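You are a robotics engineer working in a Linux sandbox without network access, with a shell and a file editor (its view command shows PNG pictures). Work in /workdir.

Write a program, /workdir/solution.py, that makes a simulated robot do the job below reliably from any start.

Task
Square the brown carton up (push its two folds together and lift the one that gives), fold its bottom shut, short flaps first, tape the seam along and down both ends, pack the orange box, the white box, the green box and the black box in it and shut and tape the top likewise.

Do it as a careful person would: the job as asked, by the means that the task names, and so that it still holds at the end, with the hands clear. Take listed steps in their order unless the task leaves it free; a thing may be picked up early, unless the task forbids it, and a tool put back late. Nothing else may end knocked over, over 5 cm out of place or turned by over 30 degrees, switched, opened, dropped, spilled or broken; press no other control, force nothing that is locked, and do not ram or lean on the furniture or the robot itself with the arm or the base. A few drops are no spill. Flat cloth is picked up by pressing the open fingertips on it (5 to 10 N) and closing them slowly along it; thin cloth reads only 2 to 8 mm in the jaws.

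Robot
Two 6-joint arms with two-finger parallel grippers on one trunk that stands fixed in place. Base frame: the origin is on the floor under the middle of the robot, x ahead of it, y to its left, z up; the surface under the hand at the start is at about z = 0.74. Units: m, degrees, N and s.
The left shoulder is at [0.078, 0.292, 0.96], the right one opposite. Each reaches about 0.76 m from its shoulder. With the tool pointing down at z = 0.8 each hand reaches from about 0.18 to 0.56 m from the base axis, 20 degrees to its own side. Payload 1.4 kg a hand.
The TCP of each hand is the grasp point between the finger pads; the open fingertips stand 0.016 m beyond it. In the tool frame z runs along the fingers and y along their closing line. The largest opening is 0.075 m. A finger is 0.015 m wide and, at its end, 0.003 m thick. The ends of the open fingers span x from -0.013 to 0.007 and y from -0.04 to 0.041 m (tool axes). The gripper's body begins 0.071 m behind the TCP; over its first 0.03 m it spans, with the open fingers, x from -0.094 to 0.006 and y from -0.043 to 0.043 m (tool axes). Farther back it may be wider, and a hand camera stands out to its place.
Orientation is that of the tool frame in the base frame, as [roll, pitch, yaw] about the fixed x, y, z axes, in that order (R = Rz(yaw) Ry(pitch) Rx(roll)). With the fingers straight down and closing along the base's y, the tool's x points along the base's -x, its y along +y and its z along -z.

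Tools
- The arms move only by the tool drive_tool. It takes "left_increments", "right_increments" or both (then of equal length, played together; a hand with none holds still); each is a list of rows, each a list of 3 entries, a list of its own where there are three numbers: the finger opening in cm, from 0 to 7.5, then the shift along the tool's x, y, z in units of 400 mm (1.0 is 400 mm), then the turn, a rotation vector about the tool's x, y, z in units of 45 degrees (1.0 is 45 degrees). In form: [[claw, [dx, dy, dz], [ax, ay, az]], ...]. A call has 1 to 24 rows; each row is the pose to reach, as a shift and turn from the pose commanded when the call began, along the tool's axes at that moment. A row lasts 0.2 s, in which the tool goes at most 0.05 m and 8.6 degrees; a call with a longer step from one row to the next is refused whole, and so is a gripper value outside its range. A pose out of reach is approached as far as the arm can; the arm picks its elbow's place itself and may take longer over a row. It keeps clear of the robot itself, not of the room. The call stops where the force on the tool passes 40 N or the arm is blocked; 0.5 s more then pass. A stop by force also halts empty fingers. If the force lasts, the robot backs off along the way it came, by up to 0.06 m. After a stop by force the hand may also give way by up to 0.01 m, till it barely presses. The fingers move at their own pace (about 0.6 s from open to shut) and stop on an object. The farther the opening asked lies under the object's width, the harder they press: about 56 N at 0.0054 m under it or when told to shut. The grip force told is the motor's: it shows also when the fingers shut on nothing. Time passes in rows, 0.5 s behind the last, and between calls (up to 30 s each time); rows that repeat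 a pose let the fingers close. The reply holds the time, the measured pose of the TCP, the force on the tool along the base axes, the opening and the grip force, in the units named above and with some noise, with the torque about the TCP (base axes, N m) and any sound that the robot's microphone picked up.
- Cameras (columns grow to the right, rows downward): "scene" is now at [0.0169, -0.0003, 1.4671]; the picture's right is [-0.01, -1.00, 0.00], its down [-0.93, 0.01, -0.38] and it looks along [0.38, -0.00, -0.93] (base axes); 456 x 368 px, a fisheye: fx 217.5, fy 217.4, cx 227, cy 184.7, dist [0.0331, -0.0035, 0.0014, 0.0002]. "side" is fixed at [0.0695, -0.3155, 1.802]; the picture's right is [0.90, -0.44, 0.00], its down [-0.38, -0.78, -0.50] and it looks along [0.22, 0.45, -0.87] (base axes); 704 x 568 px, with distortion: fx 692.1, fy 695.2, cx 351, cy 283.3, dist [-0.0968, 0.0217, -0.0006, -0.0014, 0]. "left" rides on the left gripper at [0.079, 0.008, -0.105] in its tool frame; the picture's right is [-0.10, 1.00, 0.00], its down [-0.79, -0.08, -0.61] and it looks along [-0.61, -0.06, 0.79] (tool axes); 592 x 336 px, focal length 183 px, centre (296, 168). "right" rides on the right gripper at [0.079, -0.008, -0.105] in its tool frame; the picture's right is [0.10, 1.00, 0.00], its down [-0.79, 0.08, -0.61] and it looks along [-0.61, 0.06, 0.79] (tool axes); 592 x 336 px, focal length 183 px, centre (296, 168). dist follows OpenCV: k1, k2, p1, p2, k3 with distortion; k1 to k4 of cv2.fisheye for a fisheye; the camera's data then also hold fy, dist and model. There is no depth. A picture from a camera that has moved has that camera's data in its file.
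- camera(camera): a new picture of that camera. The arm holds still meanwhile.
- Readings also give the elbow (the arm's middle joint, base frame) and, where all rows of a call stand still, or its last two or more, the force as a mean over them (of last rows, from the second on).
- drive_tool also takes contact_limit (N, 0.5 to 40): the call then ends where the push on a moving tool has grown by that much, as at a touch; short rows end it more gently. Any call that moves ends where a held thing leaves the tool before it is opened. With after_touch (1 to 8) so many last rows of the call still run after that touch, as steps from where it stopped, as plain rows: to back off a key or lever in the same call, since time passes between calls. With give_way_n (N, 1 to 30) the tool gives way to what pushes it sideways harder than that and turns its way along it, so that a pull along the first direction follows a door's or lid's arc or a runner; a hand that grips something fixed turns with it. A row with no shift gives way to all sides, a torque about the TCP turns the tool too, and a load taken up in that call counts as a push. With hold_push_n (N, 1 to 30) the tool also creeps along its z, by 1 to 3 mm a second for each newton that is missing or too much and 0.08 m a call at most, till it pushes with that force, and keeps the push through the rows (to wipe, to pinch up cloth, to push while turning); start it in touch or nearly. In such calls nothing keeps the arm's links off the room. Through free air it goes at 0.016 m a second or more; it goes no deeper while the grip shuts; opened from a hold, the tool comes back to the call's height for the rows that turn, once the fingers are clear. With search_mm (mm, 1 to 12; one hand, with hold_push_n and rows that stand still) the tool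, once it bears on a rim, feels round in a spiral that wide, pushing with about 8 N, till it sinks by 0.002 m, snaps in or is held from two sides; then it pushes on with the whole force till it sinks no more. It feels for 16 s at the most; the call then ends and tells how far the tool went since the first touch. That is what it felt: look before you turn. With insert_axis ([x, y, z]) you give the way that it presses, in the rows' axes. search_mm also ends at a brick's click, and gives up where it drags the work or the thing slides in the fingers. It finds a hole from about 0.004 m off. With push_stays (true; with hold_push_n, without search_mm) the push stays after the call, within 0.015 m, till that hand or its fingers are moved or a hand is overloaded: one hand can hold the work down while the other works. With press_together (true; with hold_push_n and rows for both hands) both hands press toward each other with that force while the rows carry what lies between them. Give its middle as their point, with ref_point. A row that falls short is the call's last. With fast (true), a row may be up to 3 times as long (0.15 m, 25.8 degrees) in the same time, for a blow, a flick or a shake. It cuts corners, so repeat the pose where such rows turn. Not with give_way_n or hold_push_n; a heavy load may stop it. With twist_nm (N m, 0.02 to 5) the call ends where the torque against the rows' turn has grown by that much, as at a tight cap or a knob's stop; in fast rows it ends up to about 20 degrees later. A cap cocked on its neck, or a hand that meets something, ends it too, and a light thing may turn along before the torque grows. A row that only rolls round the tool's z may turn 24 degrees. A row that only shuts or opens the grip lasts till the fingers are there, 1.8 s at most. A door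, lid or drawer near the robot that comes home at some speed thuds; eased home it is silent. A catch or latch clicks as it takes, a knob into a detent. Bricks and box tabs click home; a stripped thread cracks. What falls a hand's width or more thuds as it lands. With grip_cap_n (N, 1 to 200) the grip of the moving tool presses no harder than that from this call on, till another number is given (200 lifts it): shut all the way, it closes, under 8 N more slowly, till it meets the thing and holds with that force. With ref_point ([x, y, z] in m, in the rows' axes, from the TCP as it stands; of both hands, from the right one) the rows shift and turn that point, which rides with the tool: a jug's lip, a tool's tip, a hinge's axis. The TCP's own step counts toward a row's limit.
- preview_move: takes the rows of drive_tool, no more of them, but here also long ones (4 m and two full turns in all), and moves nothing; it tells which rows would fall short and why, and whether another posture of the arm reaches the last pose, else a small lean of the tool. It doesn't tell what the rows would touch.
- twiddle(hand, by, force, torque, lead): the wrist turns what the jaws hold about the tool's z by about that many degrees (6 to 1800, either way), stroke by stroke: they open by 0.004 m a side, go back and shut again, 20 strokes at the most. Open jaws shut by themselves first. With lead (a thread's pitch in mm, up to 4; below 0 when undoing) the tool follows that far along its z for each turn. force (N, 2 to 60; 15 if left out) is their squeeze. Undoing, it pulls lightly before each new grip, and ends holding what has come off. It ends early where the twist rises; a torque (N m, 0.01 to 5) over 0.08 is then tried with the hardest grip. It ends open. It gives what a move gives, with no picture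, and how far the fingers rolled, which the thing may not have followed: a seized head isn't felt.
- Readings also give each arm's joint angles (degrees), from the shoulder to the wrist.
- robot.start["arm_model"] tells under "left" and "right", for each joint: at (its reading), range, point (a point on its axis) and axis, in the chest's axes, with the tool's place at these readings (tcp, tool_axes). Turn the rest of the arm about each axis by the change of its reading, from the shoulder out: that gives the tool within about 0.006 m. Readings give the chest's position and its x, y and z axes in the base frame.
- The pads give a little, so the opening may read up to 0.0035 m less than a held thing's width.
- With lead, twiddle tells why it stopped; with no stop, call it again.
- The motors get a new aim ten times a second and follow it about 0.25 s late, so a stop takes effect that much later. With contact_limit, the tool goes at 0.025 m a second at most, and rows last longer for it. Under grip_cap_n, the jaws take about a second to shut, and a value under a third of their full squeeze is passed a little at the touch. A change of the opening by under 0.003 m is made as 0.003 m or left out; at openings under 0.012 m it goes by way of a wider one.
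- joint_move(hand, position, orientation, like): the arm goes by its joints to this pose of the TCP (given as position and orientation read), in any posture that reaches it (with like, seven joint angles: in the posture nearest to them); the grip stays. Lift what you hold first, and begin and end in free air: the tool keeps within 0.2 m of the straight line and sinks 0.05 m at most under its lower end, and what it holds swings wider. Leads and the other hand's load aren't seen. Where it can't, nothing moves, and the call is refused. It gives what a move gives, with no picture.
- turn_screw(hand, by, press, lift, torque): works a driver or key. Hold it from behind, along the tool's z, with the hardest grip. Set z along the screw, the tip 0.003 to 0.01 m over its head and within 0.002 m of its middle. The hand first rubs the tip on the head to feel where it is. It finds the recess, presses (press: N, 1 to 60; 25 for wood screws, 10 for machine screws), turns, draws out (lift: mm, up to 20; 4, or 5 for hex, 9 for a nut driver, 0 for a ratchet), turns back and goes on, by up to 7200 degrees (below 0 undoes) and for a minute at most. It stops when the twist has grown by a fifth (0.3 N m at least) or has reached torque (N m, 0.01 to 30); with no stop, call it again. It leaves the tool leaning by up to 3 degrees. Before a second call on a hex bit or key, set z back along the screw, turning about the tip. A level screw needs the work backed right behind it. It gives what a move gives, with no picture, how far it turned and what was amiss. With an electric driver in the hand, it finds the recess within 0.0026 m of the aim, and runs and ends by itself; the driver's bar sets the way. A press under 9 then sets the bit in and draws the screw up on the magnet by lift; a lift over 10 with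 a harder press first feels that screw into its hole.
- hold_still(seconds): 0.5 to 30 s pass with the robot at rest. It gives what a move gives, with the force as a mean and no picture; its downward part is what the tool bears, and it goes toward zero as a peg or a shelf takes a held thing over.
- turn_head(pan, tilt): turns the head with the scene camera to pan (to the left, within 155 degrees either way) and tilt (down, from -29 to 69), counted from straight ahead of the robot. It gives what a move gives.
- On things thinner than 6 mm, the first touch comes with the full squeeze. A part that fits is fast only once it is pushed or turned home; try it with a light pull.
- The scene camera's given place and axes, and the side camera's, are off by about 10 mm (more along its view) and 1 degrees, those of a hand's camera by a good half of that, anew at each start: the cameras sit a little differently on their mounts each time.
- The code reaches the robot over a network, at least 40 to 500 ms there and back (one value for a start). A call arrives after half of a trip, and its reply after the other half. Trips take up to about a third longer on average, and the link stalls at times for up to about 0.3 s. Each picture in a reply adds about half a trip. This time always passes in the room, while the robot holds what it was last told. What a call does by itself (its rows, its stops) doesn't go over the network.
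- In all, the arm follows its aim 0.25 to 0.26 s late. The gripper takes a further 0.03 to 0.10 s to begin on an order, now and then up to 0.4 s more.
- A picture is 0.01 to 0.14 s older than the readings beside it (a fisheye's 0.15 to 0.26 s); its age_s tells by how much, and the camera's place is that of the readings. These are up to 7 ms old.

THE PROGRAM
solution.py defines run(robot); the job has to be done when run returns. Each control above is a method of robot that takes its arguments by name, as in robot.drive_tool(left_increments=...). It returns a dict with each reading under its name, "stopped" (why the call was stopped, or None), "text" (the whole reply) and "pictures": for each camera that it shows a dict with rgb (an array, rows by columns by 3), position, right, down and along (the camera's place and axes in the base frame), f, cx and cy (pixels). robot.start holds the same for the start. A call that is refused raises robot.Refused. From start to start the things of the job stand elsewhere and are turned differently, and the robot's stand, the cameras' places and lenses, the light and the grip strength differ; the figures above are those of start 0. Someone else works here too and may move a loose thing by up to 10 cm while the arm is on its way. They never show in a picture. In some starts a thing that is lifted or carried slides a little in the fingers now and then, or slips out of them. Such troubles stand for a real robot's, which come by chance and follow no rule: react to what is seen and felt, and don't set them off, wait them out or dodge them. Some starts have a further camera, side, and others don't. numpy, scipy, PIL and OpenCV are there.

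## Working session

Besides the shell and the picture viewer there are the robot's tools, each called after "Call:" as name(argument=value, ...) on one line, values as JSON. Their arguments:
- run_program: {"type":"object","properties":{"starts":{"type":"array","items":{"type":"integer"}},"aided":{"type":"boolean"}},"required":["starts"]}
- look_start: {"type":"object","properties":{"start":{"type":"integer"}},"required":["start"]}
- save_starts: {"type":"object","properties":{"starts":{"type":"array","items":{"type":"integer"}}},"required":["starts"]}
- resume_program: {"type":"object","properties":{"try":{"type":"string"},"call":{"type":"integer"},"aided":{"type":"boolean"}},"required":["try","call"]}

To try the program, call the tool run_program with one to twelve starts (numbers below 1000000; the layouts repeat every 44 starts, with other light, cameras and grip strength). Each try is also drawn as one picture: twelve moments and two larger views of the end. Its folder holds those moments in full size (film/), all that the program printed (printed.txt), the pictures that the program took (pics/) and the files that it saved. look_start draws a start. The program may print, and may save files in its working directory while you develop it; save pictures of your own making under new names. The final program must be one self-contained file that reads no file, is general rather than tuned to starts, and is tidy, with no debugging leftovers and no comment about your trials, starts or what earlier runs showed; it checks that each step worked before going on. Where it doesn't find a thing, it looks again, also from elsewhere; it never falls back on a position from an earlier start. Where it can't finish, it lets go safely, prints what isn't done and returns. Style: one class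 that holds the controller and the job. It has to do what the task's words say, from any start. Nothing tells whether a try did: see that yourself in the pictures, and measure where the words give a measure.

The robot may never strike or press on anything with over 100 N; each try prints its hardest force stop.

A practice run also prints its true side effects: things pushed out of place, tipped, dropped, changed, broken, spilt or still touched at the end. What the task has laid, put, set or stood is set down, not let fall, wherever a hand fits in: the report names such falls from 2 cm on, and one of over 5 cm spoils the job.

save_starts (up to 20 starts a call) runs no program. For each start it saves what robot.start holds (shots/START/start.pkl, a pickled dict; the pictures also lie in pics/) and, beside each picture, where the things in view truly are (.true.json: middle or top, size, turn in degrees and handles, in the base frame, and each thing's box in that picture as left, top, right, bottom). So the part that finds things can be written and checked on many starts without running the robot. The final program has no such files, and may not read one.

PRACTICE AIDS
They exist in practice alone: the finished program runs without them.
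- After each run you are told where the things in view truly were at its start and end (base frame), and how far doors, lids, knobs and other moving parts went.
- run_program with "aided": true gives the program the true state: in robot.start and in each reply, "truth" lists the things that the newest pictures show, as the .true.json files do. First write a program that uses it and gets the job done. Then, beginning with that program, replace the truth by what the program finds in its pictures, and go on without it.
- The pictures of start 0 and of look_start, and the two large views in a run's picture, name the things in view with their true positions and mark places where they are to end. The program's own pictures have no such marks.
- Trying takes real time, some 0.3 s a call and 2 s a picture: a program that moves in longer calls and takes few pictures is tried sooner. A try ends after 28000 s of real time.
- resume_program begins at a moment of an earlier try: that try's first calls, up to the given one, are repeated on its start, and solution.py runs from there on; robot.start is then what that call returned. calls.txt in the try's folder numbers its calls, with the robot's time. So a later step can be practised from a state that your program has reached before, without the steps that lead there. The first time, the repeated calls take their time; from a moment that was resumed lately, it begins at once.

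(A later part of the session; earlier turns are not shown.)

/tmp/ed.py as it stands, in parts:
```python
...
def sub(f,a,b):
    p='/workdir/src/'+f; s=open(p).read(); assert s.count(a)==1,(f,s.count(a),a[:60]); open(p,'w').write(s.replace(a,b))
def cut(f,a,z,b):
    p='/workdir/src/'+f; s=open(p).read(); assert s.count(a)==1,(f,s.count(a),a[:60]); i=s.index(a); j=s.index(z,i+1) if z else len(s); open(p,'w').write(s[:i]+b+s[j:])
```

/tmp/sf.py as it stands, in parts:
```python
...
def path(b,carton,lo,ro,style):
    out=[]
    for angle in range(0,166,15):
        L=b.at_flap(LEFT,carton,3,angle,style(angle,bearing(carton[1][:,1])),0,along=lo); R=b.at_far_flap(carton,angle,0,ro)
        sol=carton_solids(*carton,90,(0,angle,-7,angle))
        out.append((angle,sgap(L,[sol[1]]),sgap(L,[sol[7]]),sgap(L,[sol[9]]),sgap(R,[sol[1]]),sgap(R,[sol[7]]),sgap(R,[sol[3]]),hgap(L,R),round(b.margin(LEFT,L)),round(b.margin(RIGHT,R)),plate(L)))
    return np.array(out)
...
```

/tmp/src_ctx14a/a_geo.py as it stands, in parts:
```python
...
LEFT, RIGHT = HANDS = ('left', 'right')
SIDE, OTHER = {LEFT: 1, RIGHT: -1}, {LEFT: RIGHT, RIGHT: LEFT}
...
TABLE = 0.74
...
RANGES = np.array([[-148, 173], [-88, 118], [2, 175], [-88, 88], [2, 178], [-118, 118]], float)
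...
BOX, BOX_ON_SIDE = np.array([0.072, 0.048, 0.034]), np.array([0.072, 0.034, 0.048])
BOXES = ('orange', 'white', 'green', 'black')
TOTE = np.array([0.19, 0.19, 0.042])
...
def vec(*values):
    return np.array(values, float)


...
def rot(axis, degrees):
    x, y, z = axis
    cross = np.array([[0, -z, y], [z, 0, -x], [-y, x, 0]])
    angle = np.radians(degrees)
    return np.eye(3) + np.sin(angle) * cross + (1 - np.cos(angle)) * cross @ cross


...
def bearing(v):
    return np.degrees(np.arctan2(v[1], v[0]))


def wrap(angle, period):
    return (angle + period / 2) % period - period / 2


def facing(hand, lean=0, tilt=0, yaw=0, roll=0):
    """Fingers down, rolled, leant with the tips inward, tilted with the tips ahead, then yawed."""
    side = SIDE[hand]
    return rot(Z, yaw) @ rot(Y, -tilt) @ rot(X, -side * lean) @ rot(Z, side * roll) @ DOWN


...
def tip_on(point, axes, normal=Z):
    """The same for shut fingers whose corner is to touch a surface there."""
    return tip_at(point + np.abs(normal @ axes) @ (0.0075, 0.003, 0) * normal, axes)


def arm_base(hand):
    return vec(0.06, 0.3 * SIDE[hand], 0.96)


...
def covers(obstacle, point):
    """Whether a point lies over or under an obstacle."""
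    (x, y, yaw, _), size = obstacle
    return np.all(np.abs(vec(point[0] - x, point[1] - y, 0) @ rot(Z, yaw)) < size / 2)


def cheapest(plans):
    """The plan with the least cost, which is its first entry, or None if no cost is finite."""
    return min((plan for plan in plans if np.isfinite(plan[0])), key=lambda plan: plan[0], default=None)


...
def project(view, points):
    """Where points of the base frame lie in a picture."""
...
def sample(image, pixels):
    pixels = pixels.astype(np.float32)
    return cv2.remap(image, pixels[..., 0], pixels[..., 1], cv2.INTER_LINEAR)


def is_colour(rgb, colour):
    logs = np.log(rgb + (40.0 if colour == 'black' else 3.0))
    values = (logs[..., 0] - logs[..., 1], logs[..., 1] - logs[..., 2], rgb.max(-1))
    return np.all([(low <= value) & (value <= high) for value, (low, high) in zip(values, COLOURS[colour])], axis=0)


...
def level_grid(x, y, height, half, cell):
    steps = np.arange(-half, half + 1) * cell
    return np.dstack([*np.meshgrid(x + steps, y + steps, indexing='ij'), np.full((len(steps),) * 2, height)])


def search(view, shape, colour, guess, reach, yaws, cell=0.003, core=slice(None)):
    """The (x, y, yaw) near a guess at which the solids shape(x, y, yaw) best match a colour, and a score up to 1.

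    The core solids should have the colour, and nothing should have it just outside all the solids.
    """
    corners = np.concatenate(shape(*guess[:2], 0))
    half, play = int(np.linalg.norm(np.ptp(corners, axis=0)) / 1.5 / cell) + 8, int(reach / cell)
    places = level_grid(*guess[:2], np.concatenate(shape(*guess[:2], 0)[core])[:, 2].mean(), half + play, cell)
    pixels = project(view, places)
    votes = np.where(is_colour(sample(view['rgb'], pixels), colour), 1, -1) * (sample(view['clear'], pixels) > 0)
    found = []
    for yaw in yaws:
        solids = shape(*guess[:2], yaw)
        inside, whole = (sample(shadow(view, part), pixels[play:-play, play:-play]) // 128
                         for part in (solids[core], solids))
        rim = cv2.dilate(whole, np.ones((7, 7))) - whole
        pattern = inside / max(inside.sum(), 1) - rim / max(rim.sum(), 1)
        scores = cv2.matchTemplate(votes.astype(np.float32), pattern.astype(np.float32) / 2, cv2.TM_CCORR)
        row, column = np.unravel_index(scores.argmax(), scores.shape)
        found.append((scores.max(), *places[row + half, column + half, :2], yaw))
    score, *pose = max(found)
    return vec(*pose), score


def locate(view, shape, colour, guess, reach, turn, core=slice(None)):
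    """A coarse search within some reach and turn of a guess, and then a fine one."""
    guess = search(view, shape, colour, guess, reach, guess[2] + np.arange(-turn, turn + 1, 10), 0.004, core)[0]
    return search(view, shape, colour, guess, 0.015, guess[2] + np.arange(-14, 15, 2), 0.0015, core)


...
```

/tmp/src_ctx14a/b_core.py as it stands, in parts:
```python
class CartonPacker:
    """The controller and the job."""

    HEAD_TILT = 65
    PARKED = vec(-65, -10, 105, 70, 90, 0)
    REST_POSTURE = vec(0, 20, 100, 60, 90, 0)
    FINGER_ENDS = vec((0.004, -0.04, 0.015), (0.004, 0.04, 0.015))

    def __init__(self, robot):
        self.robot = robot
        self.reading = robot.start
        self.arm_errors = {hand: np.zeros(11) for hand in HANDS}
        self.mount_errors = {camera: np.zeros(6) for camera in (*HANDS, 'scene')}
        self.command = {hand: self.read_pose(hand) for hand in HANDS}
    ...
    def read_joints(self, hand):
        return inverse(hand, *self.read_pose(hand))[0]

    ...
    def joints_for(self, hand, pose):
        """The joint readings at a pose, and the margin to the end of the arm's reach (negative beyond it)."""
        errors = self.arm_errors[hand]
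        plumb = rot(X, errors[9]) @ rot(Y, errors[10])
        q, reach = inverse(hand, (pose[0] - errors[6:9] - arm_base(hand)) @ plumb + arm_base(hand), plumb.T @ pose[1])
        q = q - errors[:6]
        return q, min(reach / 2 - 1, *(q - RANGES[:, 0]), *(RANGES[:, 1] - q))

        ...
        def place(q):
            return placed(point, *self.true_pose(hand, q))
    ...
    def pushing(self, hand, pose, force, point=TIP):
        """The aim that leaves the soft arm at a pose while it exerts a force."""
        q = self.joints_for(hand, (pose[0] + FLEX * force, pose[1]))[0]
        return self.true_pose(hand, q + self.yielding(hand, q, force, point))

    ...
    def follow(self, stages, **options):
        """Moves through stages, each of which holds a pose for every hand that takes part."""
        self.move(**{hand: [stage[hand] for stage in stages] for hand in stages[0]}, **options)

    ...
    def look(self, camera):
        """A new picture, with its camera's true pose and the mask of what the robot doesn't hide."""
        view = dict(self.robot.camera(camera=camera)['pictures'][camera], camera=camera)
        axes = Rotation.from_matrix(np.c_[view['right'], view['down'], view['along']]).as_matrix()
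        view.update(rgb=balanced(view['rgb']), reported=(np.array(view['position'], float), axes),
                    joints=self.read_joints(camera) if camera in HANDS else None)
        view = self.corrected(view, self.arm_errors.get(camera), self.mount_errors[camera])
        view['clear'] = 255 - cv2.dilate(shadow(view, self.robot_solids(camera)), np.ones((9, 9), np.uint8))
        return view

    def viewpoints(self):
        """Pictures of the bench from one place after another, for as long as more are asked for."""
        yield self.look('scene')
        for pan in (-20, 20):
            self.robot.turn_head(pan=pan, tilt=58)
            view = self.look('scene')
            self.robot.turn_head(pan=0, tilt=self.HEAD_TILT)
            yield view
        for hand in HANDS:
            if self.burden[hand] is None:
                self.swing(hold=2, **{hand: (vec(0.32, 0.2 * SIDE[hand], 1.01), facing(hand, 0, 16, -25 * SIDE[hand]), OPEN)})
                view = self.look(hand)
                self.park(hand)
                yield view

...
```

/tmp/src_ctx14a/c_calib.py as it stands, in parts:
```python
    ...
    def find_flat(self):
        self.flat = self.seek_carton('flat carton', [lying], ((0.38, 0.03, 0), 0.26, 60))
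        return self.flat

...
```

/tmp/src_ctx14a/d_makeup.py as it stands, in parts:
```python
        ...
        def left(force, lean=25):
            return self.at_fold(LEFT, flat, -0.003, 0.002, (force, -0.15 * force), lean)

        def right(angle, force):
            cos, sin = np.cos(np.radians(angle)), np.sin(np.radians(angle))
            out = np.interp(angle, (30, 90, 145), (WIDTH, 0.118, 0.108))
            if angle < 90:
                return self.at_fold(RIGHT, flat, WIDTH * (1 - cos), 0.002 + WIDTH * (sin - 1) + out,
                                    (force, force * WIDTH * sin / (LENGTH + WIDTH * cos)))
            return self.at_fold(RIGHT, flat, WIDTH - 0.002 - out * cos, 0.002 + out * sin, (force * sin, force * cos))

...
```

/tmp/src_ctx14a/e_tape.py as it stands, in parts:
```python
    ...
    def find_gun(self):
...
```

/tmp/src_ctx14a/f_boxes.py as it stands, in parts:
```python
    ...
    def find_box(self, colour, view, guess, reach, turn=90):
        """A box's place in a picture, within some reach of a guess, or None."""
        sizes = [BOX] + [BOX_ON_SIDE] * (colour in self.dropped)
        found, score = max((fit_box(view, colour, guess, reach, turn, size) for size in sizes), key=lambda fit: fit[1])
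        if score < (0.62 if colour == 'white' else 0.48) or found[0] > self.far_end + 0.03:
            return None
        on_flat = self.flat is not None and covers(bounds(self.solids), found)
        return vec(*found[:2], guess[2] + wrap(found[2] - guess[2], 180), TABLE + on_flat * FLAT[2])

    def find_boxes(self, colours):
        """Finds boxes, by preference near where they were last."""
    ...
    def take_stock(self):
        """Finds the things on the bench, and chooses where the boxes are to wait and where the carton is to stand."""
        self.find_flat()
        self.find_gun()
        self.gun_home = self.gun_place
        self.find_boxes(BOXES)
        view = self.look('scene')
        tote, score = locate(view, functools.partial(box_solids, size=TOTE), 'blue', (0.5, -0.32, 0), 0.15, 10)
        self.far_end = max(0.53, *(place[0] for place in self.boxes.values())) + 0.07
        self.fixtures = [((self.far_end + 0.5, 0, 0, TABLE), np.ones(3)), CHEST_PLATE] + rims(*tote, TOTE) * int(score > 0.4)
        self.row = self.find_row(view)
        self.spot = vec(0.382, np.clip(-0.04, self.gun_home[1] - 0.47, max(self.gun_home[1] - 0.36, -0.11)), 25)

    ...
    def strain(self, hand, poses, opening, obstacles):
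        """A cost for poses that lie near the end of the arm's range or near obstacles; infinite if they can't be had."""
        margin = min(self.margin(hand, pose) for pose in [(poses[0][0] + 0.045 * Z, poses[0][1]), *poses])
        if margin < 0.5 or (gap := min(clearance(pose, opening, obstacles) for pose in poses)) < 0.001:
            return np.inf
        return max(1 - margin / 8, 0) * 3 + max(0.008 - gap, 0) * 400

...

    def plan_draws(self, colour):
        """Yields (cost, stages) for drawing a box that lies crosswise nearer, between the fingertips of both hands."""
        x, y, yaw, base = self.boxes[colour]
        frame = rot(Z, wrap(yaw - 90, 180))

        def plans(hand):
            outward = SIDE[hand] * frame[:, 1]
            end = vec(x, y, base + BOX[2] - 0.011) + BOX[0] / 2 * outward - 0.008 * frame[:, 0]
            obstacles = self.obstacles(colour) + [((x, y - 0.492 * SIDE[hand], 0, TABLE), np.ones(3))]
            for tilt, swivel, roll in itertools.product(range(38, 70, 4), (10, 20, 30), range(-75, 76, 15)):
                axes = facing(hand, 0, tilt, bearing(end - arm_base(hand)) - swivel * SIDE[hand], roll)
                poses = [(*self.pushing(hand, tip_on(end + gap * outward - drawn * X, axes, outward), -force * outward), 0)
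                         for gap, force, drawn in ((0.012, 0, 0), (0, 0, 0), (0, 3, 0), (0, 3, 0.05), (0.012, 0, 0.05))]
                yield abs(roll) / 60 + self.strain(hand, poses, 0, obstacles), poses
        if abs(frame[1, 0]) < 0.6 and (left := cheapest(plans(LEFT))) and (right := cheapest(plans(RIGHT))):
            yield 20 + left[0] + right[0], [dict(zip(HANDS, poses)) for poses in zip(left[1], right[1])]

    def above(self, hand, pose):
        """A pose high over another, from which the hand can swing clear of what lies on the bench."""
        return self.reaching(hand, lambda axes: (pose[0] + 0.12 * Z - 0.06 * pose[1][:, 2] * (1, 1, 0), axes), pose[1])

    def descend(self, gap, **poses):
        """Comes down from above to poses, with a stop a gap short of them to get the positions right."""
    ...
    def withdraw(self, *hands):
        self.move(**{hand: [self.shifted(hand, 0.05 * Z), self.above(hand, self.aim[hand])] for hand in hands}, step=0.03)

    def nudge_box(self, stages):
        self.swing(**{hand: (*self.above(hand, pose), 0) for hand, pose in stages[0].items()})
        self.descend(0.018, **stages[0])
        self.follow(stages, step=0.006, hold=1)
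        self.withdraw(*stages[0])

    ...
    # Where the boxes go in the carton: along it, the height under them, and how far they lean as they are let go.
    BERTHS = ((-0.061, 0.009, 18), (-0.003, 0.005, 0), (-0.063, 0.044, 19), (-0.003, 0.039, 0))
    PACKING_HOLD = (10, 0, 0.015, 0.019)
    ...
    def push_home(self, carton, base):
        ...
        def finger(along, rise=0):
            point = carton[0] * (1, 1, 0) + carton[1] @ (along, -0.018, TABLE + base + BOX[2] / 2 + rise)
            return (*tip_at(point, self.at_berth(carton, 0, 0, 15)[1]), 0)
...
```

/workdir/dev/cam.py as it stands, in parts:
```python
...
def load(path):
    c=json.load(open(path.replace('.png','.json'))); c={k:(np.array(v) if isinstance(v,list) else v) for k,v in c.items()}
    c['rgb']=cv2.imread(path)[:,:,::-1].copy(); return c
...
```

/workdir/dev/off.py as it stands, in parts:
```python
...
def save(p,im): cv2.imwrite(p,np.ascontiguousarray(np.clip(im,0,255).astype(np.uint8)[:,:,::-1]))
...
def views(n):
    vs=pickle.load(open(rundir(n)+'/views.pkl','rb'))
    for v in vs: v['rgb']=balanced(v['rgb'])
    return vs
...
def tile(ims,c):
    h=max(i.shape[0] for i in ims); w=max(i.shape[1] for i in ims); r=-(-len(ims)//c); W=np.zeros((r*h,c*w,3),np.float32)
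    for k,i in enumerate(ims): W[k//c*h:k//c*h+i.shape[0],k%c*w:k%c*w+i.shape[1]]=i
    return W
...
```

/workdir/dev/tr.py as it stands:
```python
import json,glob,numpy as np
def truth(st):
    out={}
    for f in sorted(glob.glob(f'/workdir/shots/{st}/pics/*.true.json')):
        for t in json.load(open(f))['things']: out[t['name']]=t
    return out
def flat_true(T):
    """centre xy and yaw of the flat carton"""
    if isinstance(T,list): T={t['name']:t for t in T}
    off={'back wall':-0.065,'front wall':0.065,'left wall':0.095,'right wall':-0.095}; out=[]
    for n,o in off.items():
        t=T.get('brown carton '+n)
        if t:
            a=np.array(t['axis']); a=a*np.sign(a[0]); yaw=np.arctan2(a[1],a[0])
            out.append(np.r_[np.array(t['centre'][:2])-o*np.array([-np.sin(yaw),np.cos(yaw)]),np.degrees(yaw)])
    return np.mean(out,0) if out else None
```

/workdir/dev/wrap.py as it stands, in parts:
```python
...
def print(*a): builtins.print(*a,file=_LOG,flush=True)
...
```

```bash
cd /workdir && python3 - <<'P'
import json,numpy as np
for l in open('/workdir/runs/080_start8/calls.jsonl'):
    x=json.loads(l); r=x['r']
    if 146<=x['n']<=166 and 'left_position' in r and r['left_position'][0]>0.3:
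        T={t['name']:t for t in r.get('truth',[])}; t=T.get('black box',{})
        print(x['n'],*[f"{np.round(r[h+'_position'],3)} {np.round(r[h+'_orientation'])} q3={r[h+'_joint angles'][3]:.0f} {np.round(r[h+'_contact_force']).astype(int)}" for h in('left','right')],t.get('centre'),t.get('yaw'))
P
python3 - <<'P'
import json,glob,numpy as np
# far boxes over all layouts
for s in range(44):
    T=json.load(open(glob.glob('/workdir/shots/%d/pics/*scene.true.json'%s)[0])); T=T if isinstance(T,list) else T.get('things',T)
    out=[]
    for t in T:
        if t['name'].endswith(' box'):
            x,y,_=t['centre']; best=None
            for h,b in (('l',0.3),('r',-0.3)):
                d=np.hypot(x-0.06,y-b); a=abs((t['yaw']-np.degrees(np.arctan2(y-b,x-0.06))+90)%180-90)
                lim=np.interp(a,(0,40,55,85),(.70,.67,.63,.57))
                if best is None or d-lim<best[0]: best=(d-lim,h,d,a)
            if best[0]>-0.01: out.append('%s(%.2f,%.2f %s d%.2f a%d)'%(t['name'][0],x,y,*best[1:]))
    if out: print(s,*out)
P
```

```text
149 [0.658 0.122 0.911] [-122.   13. -135.] q3=74 [-3  1  0] [ 0.682 -0.126  0.89 ] [-125.   30.  -58.] q3=74 [-4 -1  0] [0.722, 0.007, 0.757] -77.0
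150 [0.658 0.101 0.907] [-121.   12. -136.] q3=73 [-4  0  2] [ 0.68  -0.102  0.886] [-123.   28.  -54.] q3=74 [-5 -1  0] [0.722, 0.007, 0.757] -77.0
151 [0.698 0.064 0.833] [-119.   12. -137.] q3=53 [-3  1  0] [ 0.712 -0.058  0.812] [-122.   27.  -52.] q3=56 [-4 -1  1] [0.722, 0.007, 0.757] -77.0
152 [0.698 0.064 0.807] [-120.   11. -137.] q3=52 [-2  1  0] [ 0.715 -0.055  0.785] [-122.   27.  -52.] q3=53 [-6  0  1] [0.722, 0.007, 0.757] -77.0
153 [0.698 0.064 0.807] [-120.   11. -137.] q3=52 [-2  1  2] [ 0.717 -0.056  0.787] [-121.   27.  -52.] q3=53 [2 1 0] [0.722, 0.007, 0.757] -77.0
154 [0.696 0.063 0.791] [-120.   11. -137.] q3=52 [-3  1  2] [ 0.714 -0.057  0.77 ] [-122.   27.  -52.] q3=53 [-3 -1  1] [0.722, 0.007, 0.757] -77.0
155 [0.644 0.06  0.784] [-120.   10. -137.] q3=77 [ 4 -2 -2] [ 0.662 -0.057  0.762] [-122.   28.  -52.] q3=77 [ 3  2 -2] [0.725, 0.011, 0.757] -84.0
156 [0.614 0.097 0.91 ] [-119.   12. -136.] q3=92 [ 3  0 -1] [ 0.638 -0.1    0.889] [-120.   27.  -52.] q3=92 [3 2 0] [0.725, 0.011, 0.757] -84.0
160 [0.66  0.174 0.92 ] [-125.   15. -132.] q3=75 [-3  0  0] [ 0.682 -0.181  0.898] [-125.   22.  -60.] q3=78 [-4 -1  1] [0.725, 0.011, 0.757] -84.0
161 [0.661 0.102 0.906] [-121.   12. -136.] q3=72 [-4  0  0] [ 0.682 -0.098  0.887] [-120.   15.  -45.] q3=76 [-3  1  1] [0.725, 0.011, 0.757] -84.0
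162 [0.699 0.065 0.835] [-119.   12. -137.] q3=53 [-4  0  0] [ 0.711 -0.054  0.81 ] [-119.   14.  -43.] q3=59 [-4 -2  0] [0.725, 0.011, 0.757] -84.0
163 [0.697 0.064 0.808] [-120.   11. -137.] q3=52 [-6  1  1] [ 0.713 -0.055  0.786] [-119.   14.  -44.] q3=58 [-4 -1  2] [0.725, 0.011, 0.757] -84.0
164 [0.7   0.065 0.808] [-119.   11. -136.] q3=52 [-5  1  2] [ 0.715 -0.054  0.788] [-118.   14.  -44.] q3=57 [-5  0  2] [0.725, 0.011, 0.757] -84.0
165 [0.698 0.064 0.79 ] [-120.   11. -137.] q3=51 [-2  0  2] [ 0.714 -0.055  0.77 ] [-119.   14.  -44.] q3=56 [1 0 1] [0.725, 0.011, 0.757] -84.0
166 [0.648 0.064 0.786] [-120.   10. -137.] q3=76 [ 3 -1 -2] [ 0.664 -0.054  0.765] [-119.   15.  -44.] q3=79 [ 2  1 -2] [0.725, 0.013, 0.757] -86.0
3 o(0.73,-0.09 r d0.70 a15) w(0.71,-0.01 r d0.71 a19) b(0.71,0.23 l d0.66 a79)
5 o(0.67,-0.04 l d0.70 a41) b(0.67,0.17 l d0.63 a71)
6 w(0.66,0.01 r d0.68 a60) b(0.66,0.23 l d0.61 a74)
8 b(0.72,0.01 l d0.72 a53)
9 o(0.67,-0.14 r d0.63 a65)
11 g(0.60,-0.01 l d0.63 a57)
14 w(0.72,0.16 l d0.67 a86) g(0.68,-0.03 r d0.68 a37) b(0.63,0.15 l d0.59 a73)
15 o(0.67,-0.15 r d0.63 a66) g(0.68,0.09 l d0.65 a55)
16 b(0.63,-0.02 l d0.66 a55)
18 o(0.67,0.03 l d0.67 a35) g(0.69,0.23 l d0.63 a79)
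19 o(0.61,-0.14 r d0.57 a84) w(0.72,-0.07 r d0.69 a51) b(0.73,0.13 l d0.69 a65)
20 o(0.64,-0.16 r d0.59 a81) b(0.68,0.18 l d0.63 a87)
21 g(0.65,0.04 l d0.64 a46)
22 w(0.73,0.01 r d0.74 a37)
26 o(0.62,-0.15 r d0.58 a86) g(0.61,0.16 l d0.57 a81)
27 o(0.68,0.08 r d0.73 a45) g(0.61,-0.03 l d0.64 a49) b(0.62,0.18 l d0.57 a84)
28 g(0.72,-0.19 r d0.67 a84)
29 o(0.62,-0.15 r d0.58 a80) g(0.70,0.01 l d0.70 a15) b(0.72,0.10 r d0.77 a46)
30 b(0.67,0.23 l d0.61 a69)
34 o(0.61,0.04 l d0.61 a64) w(0.69,-0.00 l d0.70 a41) g(0.64,0.18 l d0.59 a83)
36 o(0.62,-0.04 r d0.62 a60)
37 w(0.70,-0.26 r d0.64 a66) g(0.67,0.08 l d0.64 a69)
38 w(0.61,0.05 l d0.60 a65) g(0.66,0.17 l d0.61 a75)
39 w(0.67,0.00 r d0.68 a40) b(0.67,0.16 l d0.62 a68)
40 g(0.66,-0.04 l d0.68 a48)
41 w(0.66,-0.07 r d0.64 a51)
```

```bash
cd /workdir && cat dev/mbox.py && python3 - <<'P'
import json,glob,numpy as np,re
# false force vs elbow angle in box phase
rows=[]
for d in glob.glob('/workdir/runs/080_start*')+glob.glob('/workdir/runs/074_start*'):
    m=re.search(r'MARK lined call (\d+)',open(d+'/log.txt').read()); n=int(m.group(1)) if m else 300
    for l in open(d+'/calls.jsonl'):
        x=json.loads(l); r=x['r']
        if 39<x['n']<n and 'left_position' in r:
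            for h in('left','right'): rows.append((r[h+'_joint angles'][3],np.linalg.norm(r[h+'_contact_force']),bool(r.get('stopped')) and h in str(r['stopped'])))
a=np.array(rows)
for lo in range(14,52,4):
    b=a[(a[:,0]>=lo)&(a[:,0]<lo+4)]
    if len(b): print(lo,len(b),b[:,1].mean().round(1),b[:,1].max().round(),int(b[:,2].sum()))
P
```

```text
exec(open('/workdir/dev/mock.py').read())
import time
from multiprocessing import Pool
def one(st):
    b=mocked(st); T=truth(st); g=T.get('red tape gun',{'centre':[0.4,0.35,0],'yaw':5}); b.gun_place=vec(*g['centre'][:2],g['yaw']); b.flat=flat_true(T) if flat_true(T) is not None else vec(0.3,0.05,0)
    b.solids=lying(*b.flat)
    b.boxes={c:vec(*T[c+' box']['centre'][:2],T[c+' box']['yaw'],TABLE) for c in BOXES}; b.find_boxes=lambda w:None; b.find_box=lambda c,v,box,*a:box.copy(); b.holds_box=lambda *a:True
    k=[t for n,t in T.items() if 'blue' in n and 'size' in t]; tote=(*k[0]['centre'][:2],k[0]['yaw']) if k else (0.6,-0.35,0)
    b.far_end = max(0.53, *(place[0] for place in b.boxes.values())) + 0.07
    b.fixtures = [((b.far_end + 0.5, 0, 0, TABLE), np.ones(3)), CHEST_PLATE] + rims(*tote, TOTE)
    b.row=[vec(min(0.41,tote[0]-0.16),tote[1]-0.03-0.08*i,0,TABLE) for i in range(4)]
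    log=[]; tb=b.nudge_box; pb=b.pick_box
    def turn(stages):
        tb(stages)
        tip=np.mean([placed(TIP,*p[:2]) for p in stages[1].values()],0); c=min(BOXES,key=lambda c:np.linalg.norm(b.boxes[c][:2]-tip[:2])); x,y,yaw,_=b.boxes[c]
        if len(stages[0])==2:
            log.append('DRAW %s gap %s'%(c,[hgap(s[LEFT],s[RIGHT]) for s in stages])); b.boxes[c]=b.boxes[c]-(0.045,0,0,0); return
        hand=[*stages[0]][0]
        h=bearing(vec(x,y)-arm_base(hand)[:2]); a=wrap(yaw-h,180); log.append('T%s%.0f'%(hand[0],a)); n=h+np.sign(a)*8
        b.boxes[c]=vec(*(vec(x,y,0)+0.021*(rot(Z,h+a)-rot(Z,n))@X)[:2],n,TABLE)
    def pick(c,h,box,*hold):
        if hold[1] or hold[0]>44: log.append('%s%s:%d/%d/%d'%(c[0],h[0],hold[0],hold[1],hold[2]*1000))
        return pb(c,h,box,*hold)
    b.nudge_box=turn; b.pick_box=pick; b.low.clear(); t0=time.time()
    try: b.line_boxes_up(); r=''
    except Failure as e: r=str(e)
    m=min(b.low,key=lambda x:x[0])
    if r or log or m[0]<3: print(st,*log,r,(float(m[0]),m[1],m[2]) if m[0]<3 else '','%.0fs'%(time.time()-t0),flush=True)
with Pool(8) as p: p.map(one,list(map(int,sys.argv[1:])) or range(44),1)
18 19 9.5 39.0 0
22 38 7.3 38.0 10
26 66 5.7 34.0 23
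30 68 4.5 8.0 2
34 74 3.8 7.0 0
38 117 3.7 7.0 0
42 123 3.8 8.0 0
46 144 3.8 14.0 0
50 172 3.6 8.0 0
```

```bash
cd /workdir && python3 - <<'P'
exec(open('/workdir/dev/ed.py').read())
F='src/f_boxes.py'
sub(F,'''        margin = min(self.margin(hand, pose) for pose in [(poses[0][0] + 0.045 * Z, poses[0][1]), *poses])
''','''        joints = [self.joints_for(hand, pose) for pose in [(poses[0][0] + 0.052 * Z, poses[0][1]), *poses]]
        margin = min(min(margin + 4 * (q[2] < 60), q[2] - self.LEAST_BEND) for q, margin in joints)
''')
sub(F,'margin + 4 * (q[2] < 60), q[2] - self.LEAST_BEND) for q, margin in joints)','*(q - RANGES[:, 0]), *(RANGES[:, 1] - q), q[2] - self.LEAST_BEND) for q, _ in joints)')
sub('src/b_core.py','''    HEAD_TILT = 65
''','''    HEAD_TILT = 65
    LEAST_BEND = 36  # A straighter elbow makes the joints' friction read as a large force.
''')
cut(F,'    def plan_draws(self, colour):','    def above(self','''    def plan_draws(self, colour):
        """Yields (cost, stages) for drawing a box nearer between the fingertips of both hands."""
        x, y, yaw, base = self.boxes[colour]
        frame, width = rot(Z, wrap(yaw, 90)), BOX[int(abs(wrap(yaw, 180)) < 45)]
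        obstacles = self.obstacles(colour)
        way = max(way for way in (0.04, 0.06, 0.08, 0.1)
                  if way == 0.04 or not any(covers(obstacle, (x - way - 0.03, y)) for obstacle in obstacles))

        def plans(hand):
            outward = SIDE[hand] * frame[:, 1]
            face = vec(x, y, base + BOX[2] - 0.013) + width / 2 * outward - 0.006 * frame[:, 0]
            other_side = (*(face - (width / 2 + 0.494) * outward)[:2], bearing(frame[:, 0]), TABLE), np.ones(3)
            for tilt, swivel, roll in itertools.product(range(38, 70, 4), (10, 20, 30), range(-75, 76, 15)):
                axes = facing(hand, 0, tilt, bearing(face - arm_base(hand)) - swivel * SIDE[hand], roll)
                poses = [(*self.pushing(hand, tip_on(face + gap * outward - drawn * X, axes, outward), -force * outward), 0)
                         for gap, force, drawn in ((0.014, 0, 0), (0, 0, 0), (0, 5, 0), (0, 5, way), (0.014, 0, way))]
                cost = abs(roll) / 60 + self.strain(hand, poses[:2], 0, obstacles + [other_side])
                yield cost + self.strain(hand, poses[2:], 0, obstacles), poses
        if (left := cheapest(plans(LEFT))) and (right := cheapest(plans(RIGHT))):
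            yield 20 + left[0] + right[0], [dict(zip(HANDS, poses)) for poses in zip(left[1], right[1])]

''')
sub(F,'''        self.follow(stages, step=0.006, hold=1)
        self.withdraw(*stages[0])''','''        self.follow(stages[:3], step=0.004, hold=3)
        self.follow(stages[3:], step=0.006, hold=1)
        self.withdraw(*stages[0])''')
# the card's foot
sub(F,'''        self.find_flat()
        self.find_gun()
        self.gun_home = self.gun_place
        self.find_boxes(BOXES)
        view = self.look('scene')
        tote, score = locate(view, functools.partial(box_solids, size=TOTE), 'blue', (0.5, -0.32, 0), 0.15, 10)
        self.far_end = max(0.53, *(place[0] for place in self.boxes.values())) + 0.07
''','''        view = self.look('scene')
        self.far_end = find_far_end(view)
        tote, score = locate(view, functools.partial(box_solids, size=TOTE), 'blue', (0.5, -0.32, 0), 0.15, 10)
        self.find_flat()
        self.find_gun()
        self.gun_home = self.gun_place
        self.find_boxes(BOXES)
''')
sub(F," or found[0] > self.far_end + 0.03:",":")
sub('src/b_core.py',"""                    joints=self.read_joints(camera) if camera in HANDS else None)""","""                    joints=self.read_joints(camera) if camera in HANDS else None, far_end=self.far_end)""")
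A='src/a_geo.py'
sub(A,'''        row, column = np.unravel_index(scores.argmax(), scores.shape)
''','''        scores[places[half:-half, 0, 0] > view['far_end'] - 0.02] = -1
        row, column = np.unravel_index(scores.argmax(), scores.shape)
''')
sub(A,'''def search(view,''','''def find_far_end(view):
    """How far ahead the free bench reaches: up to the foot of a wide white placard, if one stands there."""
    places = level_grid(0.7, 0.05, TABLE, 100, 0.003)
    widths = is_colour(sample(view['rgb'], project(view, places)), 'white').sum(1) * 0.003
    return places[:, 0, 0][widths > 0.14].min(initial=0.9)


def search(view,''')
# packing
sub(F,"((-0.061, 0.009, 18), (-0.003, 0.005, 0),","((-0.061, 0.009, 18), (0.008, 0.007, 0),")
sub(F,"TABLE + base + BOX[2] / 2 + rise)","TABLE + max(base + BOX[2] / 2, 0.033) + rise)")
P
cat > /tmp/c3.py <<'P'
import sys; sys.path.insert(0,'/workdir/dev')
from off import *
import glob
out=[]
for d in sorted(glob.glob('/workdir/runs/080_start*')+glob.glob('/workdir/runs/074_start*')):
    n=(int(d.split('/')[-1][:3]),int(d.split('start')[-1])); vs=views(n); v=[v for v in vs if 'find_boxes' in v['why']][0]
    hub=[x['truth']['roll hub']['centre'][0] for x in vs if 'roll hub' in x['truth']]
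    out.append('%d:%.3f/%s'%(n[1],find_far_end(v),'%.3f'%(hub[0]+0.39) if hub else '?'))
print(*out)
P
python3 /tmp/c3.py; sed -i 's/    b.far_end = max.*/    b.far_end = [t for n,t in T.items() if "roll hub" in n][0]["centre"][0]+0.39 if "roll hub" in T else max(0.56, *(place[0] for place in b.boxes.values())) + 0.055/; s/b.boxes\[c\]=b.boxes\[c\]-(0.045,0,0,0); return/b.boxes[c]=b.boxes[c]-(stages[2][LEFT][0][0]-stages[3][LEFT][0][0]-0.008,0,0,0); return/; s/Pool(8)/Pool(2)/' dev/mbox.py; timeout 570 python3 dev/mbox.py
```

```text
1 gr:52/0/13  (2.8, 'right', array([ 66.,  44.,  69.,  84., 140., 115.])) 7s
2 bl:0/8/0   9s
3 or:52/8/1 Tl-80 Tr-20 wr:48/0/24   7s
4 wl:48/0/-9 bl:48/0/-9   8s
5 ol:48/16/24 Tl-71   6s
6 bl:48/-16/-9 wr:48/-16/24   7s
7 gr:36/-8/4   8s
9 br:48/-8/-9 or:48/-16/24   6s
8 wl:52/0/-10 DRAW black gap [61, 47, 34, 34, 61] bl:48/16/24   13s
10 bl:48/8/-9   7s
11 br:52/0/-10 gr:48/-16/-9   7s
12 br:48/0/-9 gl:24/8/19   6s
14 gr:48/-8/14 bl:0/-16/0 Tl86   5s
13 or:52/0/13  (-7.0, 'right', array([ 73.,  50.,  60.,  95., 137., 125.])) 8s
15 bl:24/8/-4 or:48/16/-9 gl:40/16/-8   7s
16 br:48/-16/-9   7s
18 bl:0/-8/0 wr:52/0/-10 ol:52/0/13 Tl-80   7s
19 or:0/16/0 Tr-51 Tl-66   7s
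20 or:48/16/-9 Tl-88   8s
21 gl:48/8/-9   6s
23 wr:48/-8/-9   7s
22 gl:52/0/-10 DRAW white gap [56, 43, 30, 30, 56] wr:52/-8/23   12s
24 ol:52/0/-10   7s
25 bl:40/8/-8   6s
26 wr:48/-8/-9 or:0/-16/0 gl:0/-16/0   6s
27 gl:48/8/-9 bl:0/16/0 Tl-84   6s
28 the green box is out of reach  8s
29 or:0/16/0 gl:48/0/24 DRAW black gap [60, 44, 37, 38, 60] Tl-84   11s
30 gl:0/-8/0 ol:48/0/-9 bl:24/16/-4   6s
34 or:52/-8/13 gl:0/16/0 wl:48/16/24   6s
36 or:48/-16/-9   7s
38 or:52/0/-10 wl:48/8/-9 gl:48/16/-9   7s
37 Tl-69 the white box is out of reach  9s
39 wr:48/-8/24 bl:24/16/29  (2.8, 'left', array([  9.,  74.,  26.,  57.,  73., -66.])) 5s
40 gl:48/16/24   6s
41 bl:0/8/0 wr:48/-8/-9   6s
42 or:36/-8/-7 bl:40/-8/-8   6s
43 gl:48/0/-9 wr:48/-16/-9   7sTraceback (most recent call last):
  File "<stdin>", line 3, in <module>
  File "<string>", line 3, in sub
FileNotFoundError: [Errno 2] No such file or directory: '/workdir/src/src/f_boxes.py'
Traceback (most recent call last):
  File "/tmp/c3.py", line 8, in <module>
    out.append('%d:%.3f/%s'%(n[1],find_far_end(v),'%.3f'%(hub[0]+0.39) if hub else '?'))
                                  ^^^^^^^^^^^^
NameError: name 'find_far_end' is not defined
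```

```bash
cd /workdir && python3 - <<'P'
exec(open('/workdir/dev/ed.py').read())
F='f_boxes.py'
sub(F,'''        margin = min(self.margin(hand, pose) for pose in [(poses[0][0] + 0.045 * Z, poses[0][1]), *poses])
''','''        q = np.array([self.joints_for(hand, pose)[0] for pose in [(poses[0][0] + 0.052 * Z, poses[0][1]), *poses]])
        margin = min((q - RANGES[:, 0]).min(), (RANGES[:, 1] - q).min(), q[:, 2].min() - self.LEAST_BEND)
''')
sub('b_core.py','''    HEAD_TILT = 65
''','''    HEAD_TILT = 65
    LEAST_BEND = 36  # A straighter elbow makes the joints' friction read as a large force.
''')
cut(F,'    def plan_draws(self, colour):','    def above(self','''    def plan_draws(self, colour):
        """Yields (cost, stages) for drawing a box nearer between the fingertips of both hands."""
        x, y, yaw, base = self.boxes[colour]
        frame, width = rot(Z, wrap(yaw, 90)), BOX[int(abs(wrap(yaw, 180)) < 45)]
        obstacles = self.obstacles(colour)
        way = max(way for way in (0.04, 0.06, 0.08, 0.1)
                  if way == 0.04 or not any(covers(obstacle, (x - way - 0.03, y)) for obstacle in obstacles))

        def plans(hand):
            outward = SIDE[hand] * frame[:, 1]
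            face = vec(x, y, base + BOX[2] - 0.013) + width / 2 * outward - 0.006 * frame[:, 0]
            other_side = (*(face - (width / 2 + 0.494) * outward)[:2], bearing(frame[:, 0]), TABLE), np.ones(3)
            for tilt, swivel, roll in itertools.product(range(38, 70, 4), (10, 20, 30), range(-75, 76, 15)):
                axes = facing(hand, 0, tilt, bearing(face - arm_base(hand)) - swivel * SIDE[hand], roll)
                poses = [(*self.pushing(hand, tip_on(face + gap * outward - drawn * X, axes, outward), -force * outward), 0)
                         for gap, force, drawn in ((0.014, 0, 0), (0, 0, 0), (0, 5, 0), (0, 5, way), (0.014, 0, way))]
                cost = abs(roll) / 60 + self.strain(hand, poses[:2], 0, obstacles + [other_side])
                yield cost + self.strain(hand, poses[2:], 0, obstacles), poses
        if (left := cheapest(plans(LEFT))) and (right := cheapest(plans(RIGHT))):
            yield 20 + left[0] + right[0], [dict(zip(HANDS, poses)) for poses in zip(left[1], right[1])]

''')
sub(F,'''        self.follow(stages, step=0.006, hold=1)
        self.withdraw(*stages[0])''','''        self.follow(stages[:3], step=0.004, hold=3)
        self.follow(stages[3:], step=0.006, hold=1)
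        self.withdraw(*stages[0])''')
sub(F,'''        self.find_flat()
        self.find_gun()
        self.gun_home = self.gun_place
        self.find_boxes(BOXES)
        view = self.look('scene')
        tote, score = locate(view, functools.partial(box_solids, size=TOTE), 'blue', (0.5, -0.32, 0), 0.15, 10)
        self.far_end = max(0.53, *(place[0] for place in self.boxes.values())) + 0.07
''','''        view = self.look('scene')
        self.far_end = find_far_end(view)
        tote, score = locate(view, functools.partial(box_solids, size=TOTE), 'blue', (0.5, -0.32, 0), 0.15, 10)
        self.find_flat()
        self.find_gun()
        self.gun_home = self.gun_place
        self.find_boxes(BOXES)
''')
sub(F," or found[0] > self.far_end + 0.03:",":")
sub('b_core.py',"""                    joints=self.read_joints(camera) if camera in HANDS else None)""","""                    joints=self.read_joints(camera) if camera in HANDS else None, far_end=self.far_end)""")
A='a_geo.py'
sub(A,'''        row, column = np.unravel_index(scores.argmax(), scores.shape)
''','''        scores[places[half:-half, 0, 0] > view['far_end'] - 0.02] = -1
        row, column = np.unravel_index(scores.argmax(), scores.shape)
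''')
sub(A,'''def search(view,''','''def find_far_end(view):
    """How far ahead the free bench reaches: up to the foot of a wide white placard, if one stands there."""
    places = level_grid(0.7, 0.05, TABLE, 100, 0.003)
    widths = is_colour(sample(view['rgb'], project(view, places)), 'white').sum(1) * 0.003
    return places[:, 0, 0][widths > 0.14].min(initial=0.9)


def search(view,''')
sub(F,"((-0.061, 0.009, 18), (-0.003, 0.005, 0),","((-0.061, 0.009, 18), (0.008, 0.007, 0),")
sub(F,"TABLE + base + BOX[2] / 2 + rise)","TABLE + max(base + BOX[2] / 2, 0.033) + rise)")
P
sed -i "s/    for v in vs: v\['rgb'\]=balanced(v\['rgb'\])/    for v in vs: v['rgb']=balanced(v['rgb']); v.setdefault('far_end',9)/" dev/off.py
python3 /tmp/c3.py; sed -n 9p dev/mbox.py | cut -c1-200; timeout 570 python3 dev/mbox.py
```

```text
0:0.658/0.630 1:0.688/0.680 11:0.703/0.680 2:0.712/0.680 25:0.694/0.680 27:0.790/0.780 3:0.808/0.780 34:0.796/0.780 37:0.718/0.730 4:0.646/0.630 19:0.784/0.780 20:0.730/0.730 22:0.802/0.780 29:0.805/0.780 3:0.811/0.780 36:0.715/0.680 38:0.730/0.730 41:0.727/0.730 8:0.796/0.780 9:0.760/0.730
    b.far_end = [t for n,t in T.items() if "roll hub" in n][0]["centre"][0]+0.39 if "roll hub" in T else max(0.56, *(place[0] for place in b.boxes.values())) + 0.055
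1 gr:52/0/13  (2.8, 'right', array([ 66.,  44.,  69.,  84., 140., 115.])) 8s
2 bl:0/8/0   8s
3 or:52/8/13 Tl-80 Tr-20 the white box is out of reach  11s
4 wl:48/0/-9 bl:48/0/-9   7s
5 ol:48/16/24 Tl-71   7s
6 bl:48/-16/-9 Tr60 wr:48/0/-9   8s
7 gr:36/-8/4   7s
8 wl:52/0/-10 the black box is out of reach  11s
9 br:48/-8/-9 or:48/-16/24   6s
10 bl:48/8/-9   7s
11 br:52/0/-10 gr:48/-16/-9   6s
12 br:48/0/-9 gl:24/8/19   6s
13 or:52/0/13  (-7.0, 'right', array([ 73.,  50.,  60.,  95., 137., 125.])) 9s
14 gr:52/-8/1 bl:0/-16/0 the white box is out of reach  8s
15 bl:24/8/-4 or:48/16/-9 Tl-55   7s
16 br:48/-16/-9   7s
18 bl:0/-8/0 wr:52/0/-10 ol:52/0/13 Tl-80   7s
19 or:0/16/0 Tr-51 the black box is out of reach  9s
20 or:48/16/-9 Tl-88   8s
21 gl:48/8/-9   6s
22 gl:52/0/-10 the white box is out of reach  8s
23 wr:48/-8/-9   8s
24 ol:52/0/-10 bl:0/8/0   7s
25 bl:40/8/-8   7s
26 wr:48/-8/-9 or:0/-16/0 gl:0/-16/0   6s
27 gl:48/8/-9 bl:0/16/0 Tl-84   6s
28 the green box is out of reach  8s
29 or:0/16/0 gl:48/0/24 the black box is out of reach  7s
30 gl:0/-8/0 ol:48/0/-9 bl:24/16/29   6s
34 or:52/-16/-10 gl:32/-16/-6 wl:48/16/24   6s
36 or:48/-16/-9   6s
37 Tl-69 gl:48/8/-9 the white box is out of reach  8s
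38 or:52/0/-10 wl:48/8/-9 gl:48/16/-9   6s
39 wr:52/-8/13 Tl-69   5s
40 gl:48/16/24   5s
41 bl:0/8/0 wr:48/-8/2   5s
42 or:36/-8/-7 bl:40/-8/-8   5s
43 gl:48/0/-9 wr:48/-16/-9   6s
```

```bash
cd /workdir && cat > /tmp/c3.py <<'P'
import sys; sys.path.insert(0,'/workdir/dev')
from off import *
ims=[]
for n in ((80,3),(80,36),(80,9),(74,37),(74,0),(80,19)):
    vs=views(n); v=[v for v in vs if 'find_boxes' in v['why']][0]
    hub=[x['truth']['roll hub']['centre'] for x in vs if 'roll hub' in x['truth']][0]
    P=level_grid(hub[0]+0.39,hub[1]-0.45,TABLE,100,0.003)[60:140]
    im=sample(v['rgb'],project(v,P)); m=np.dstack([is_colour(im,'white')*255.]*3); im[40,::4]=(255,0,0); m[40,::4]=(255,0,0)
    ims+= [cv2.resize(x[::-1,::-1],None,fx=1.5,fy=1.5) for x in (im,m)]
save('/tmp/a.png',tile(ims,4))
P
python3 /tmp/c3.py
```

```text
(no output)
```

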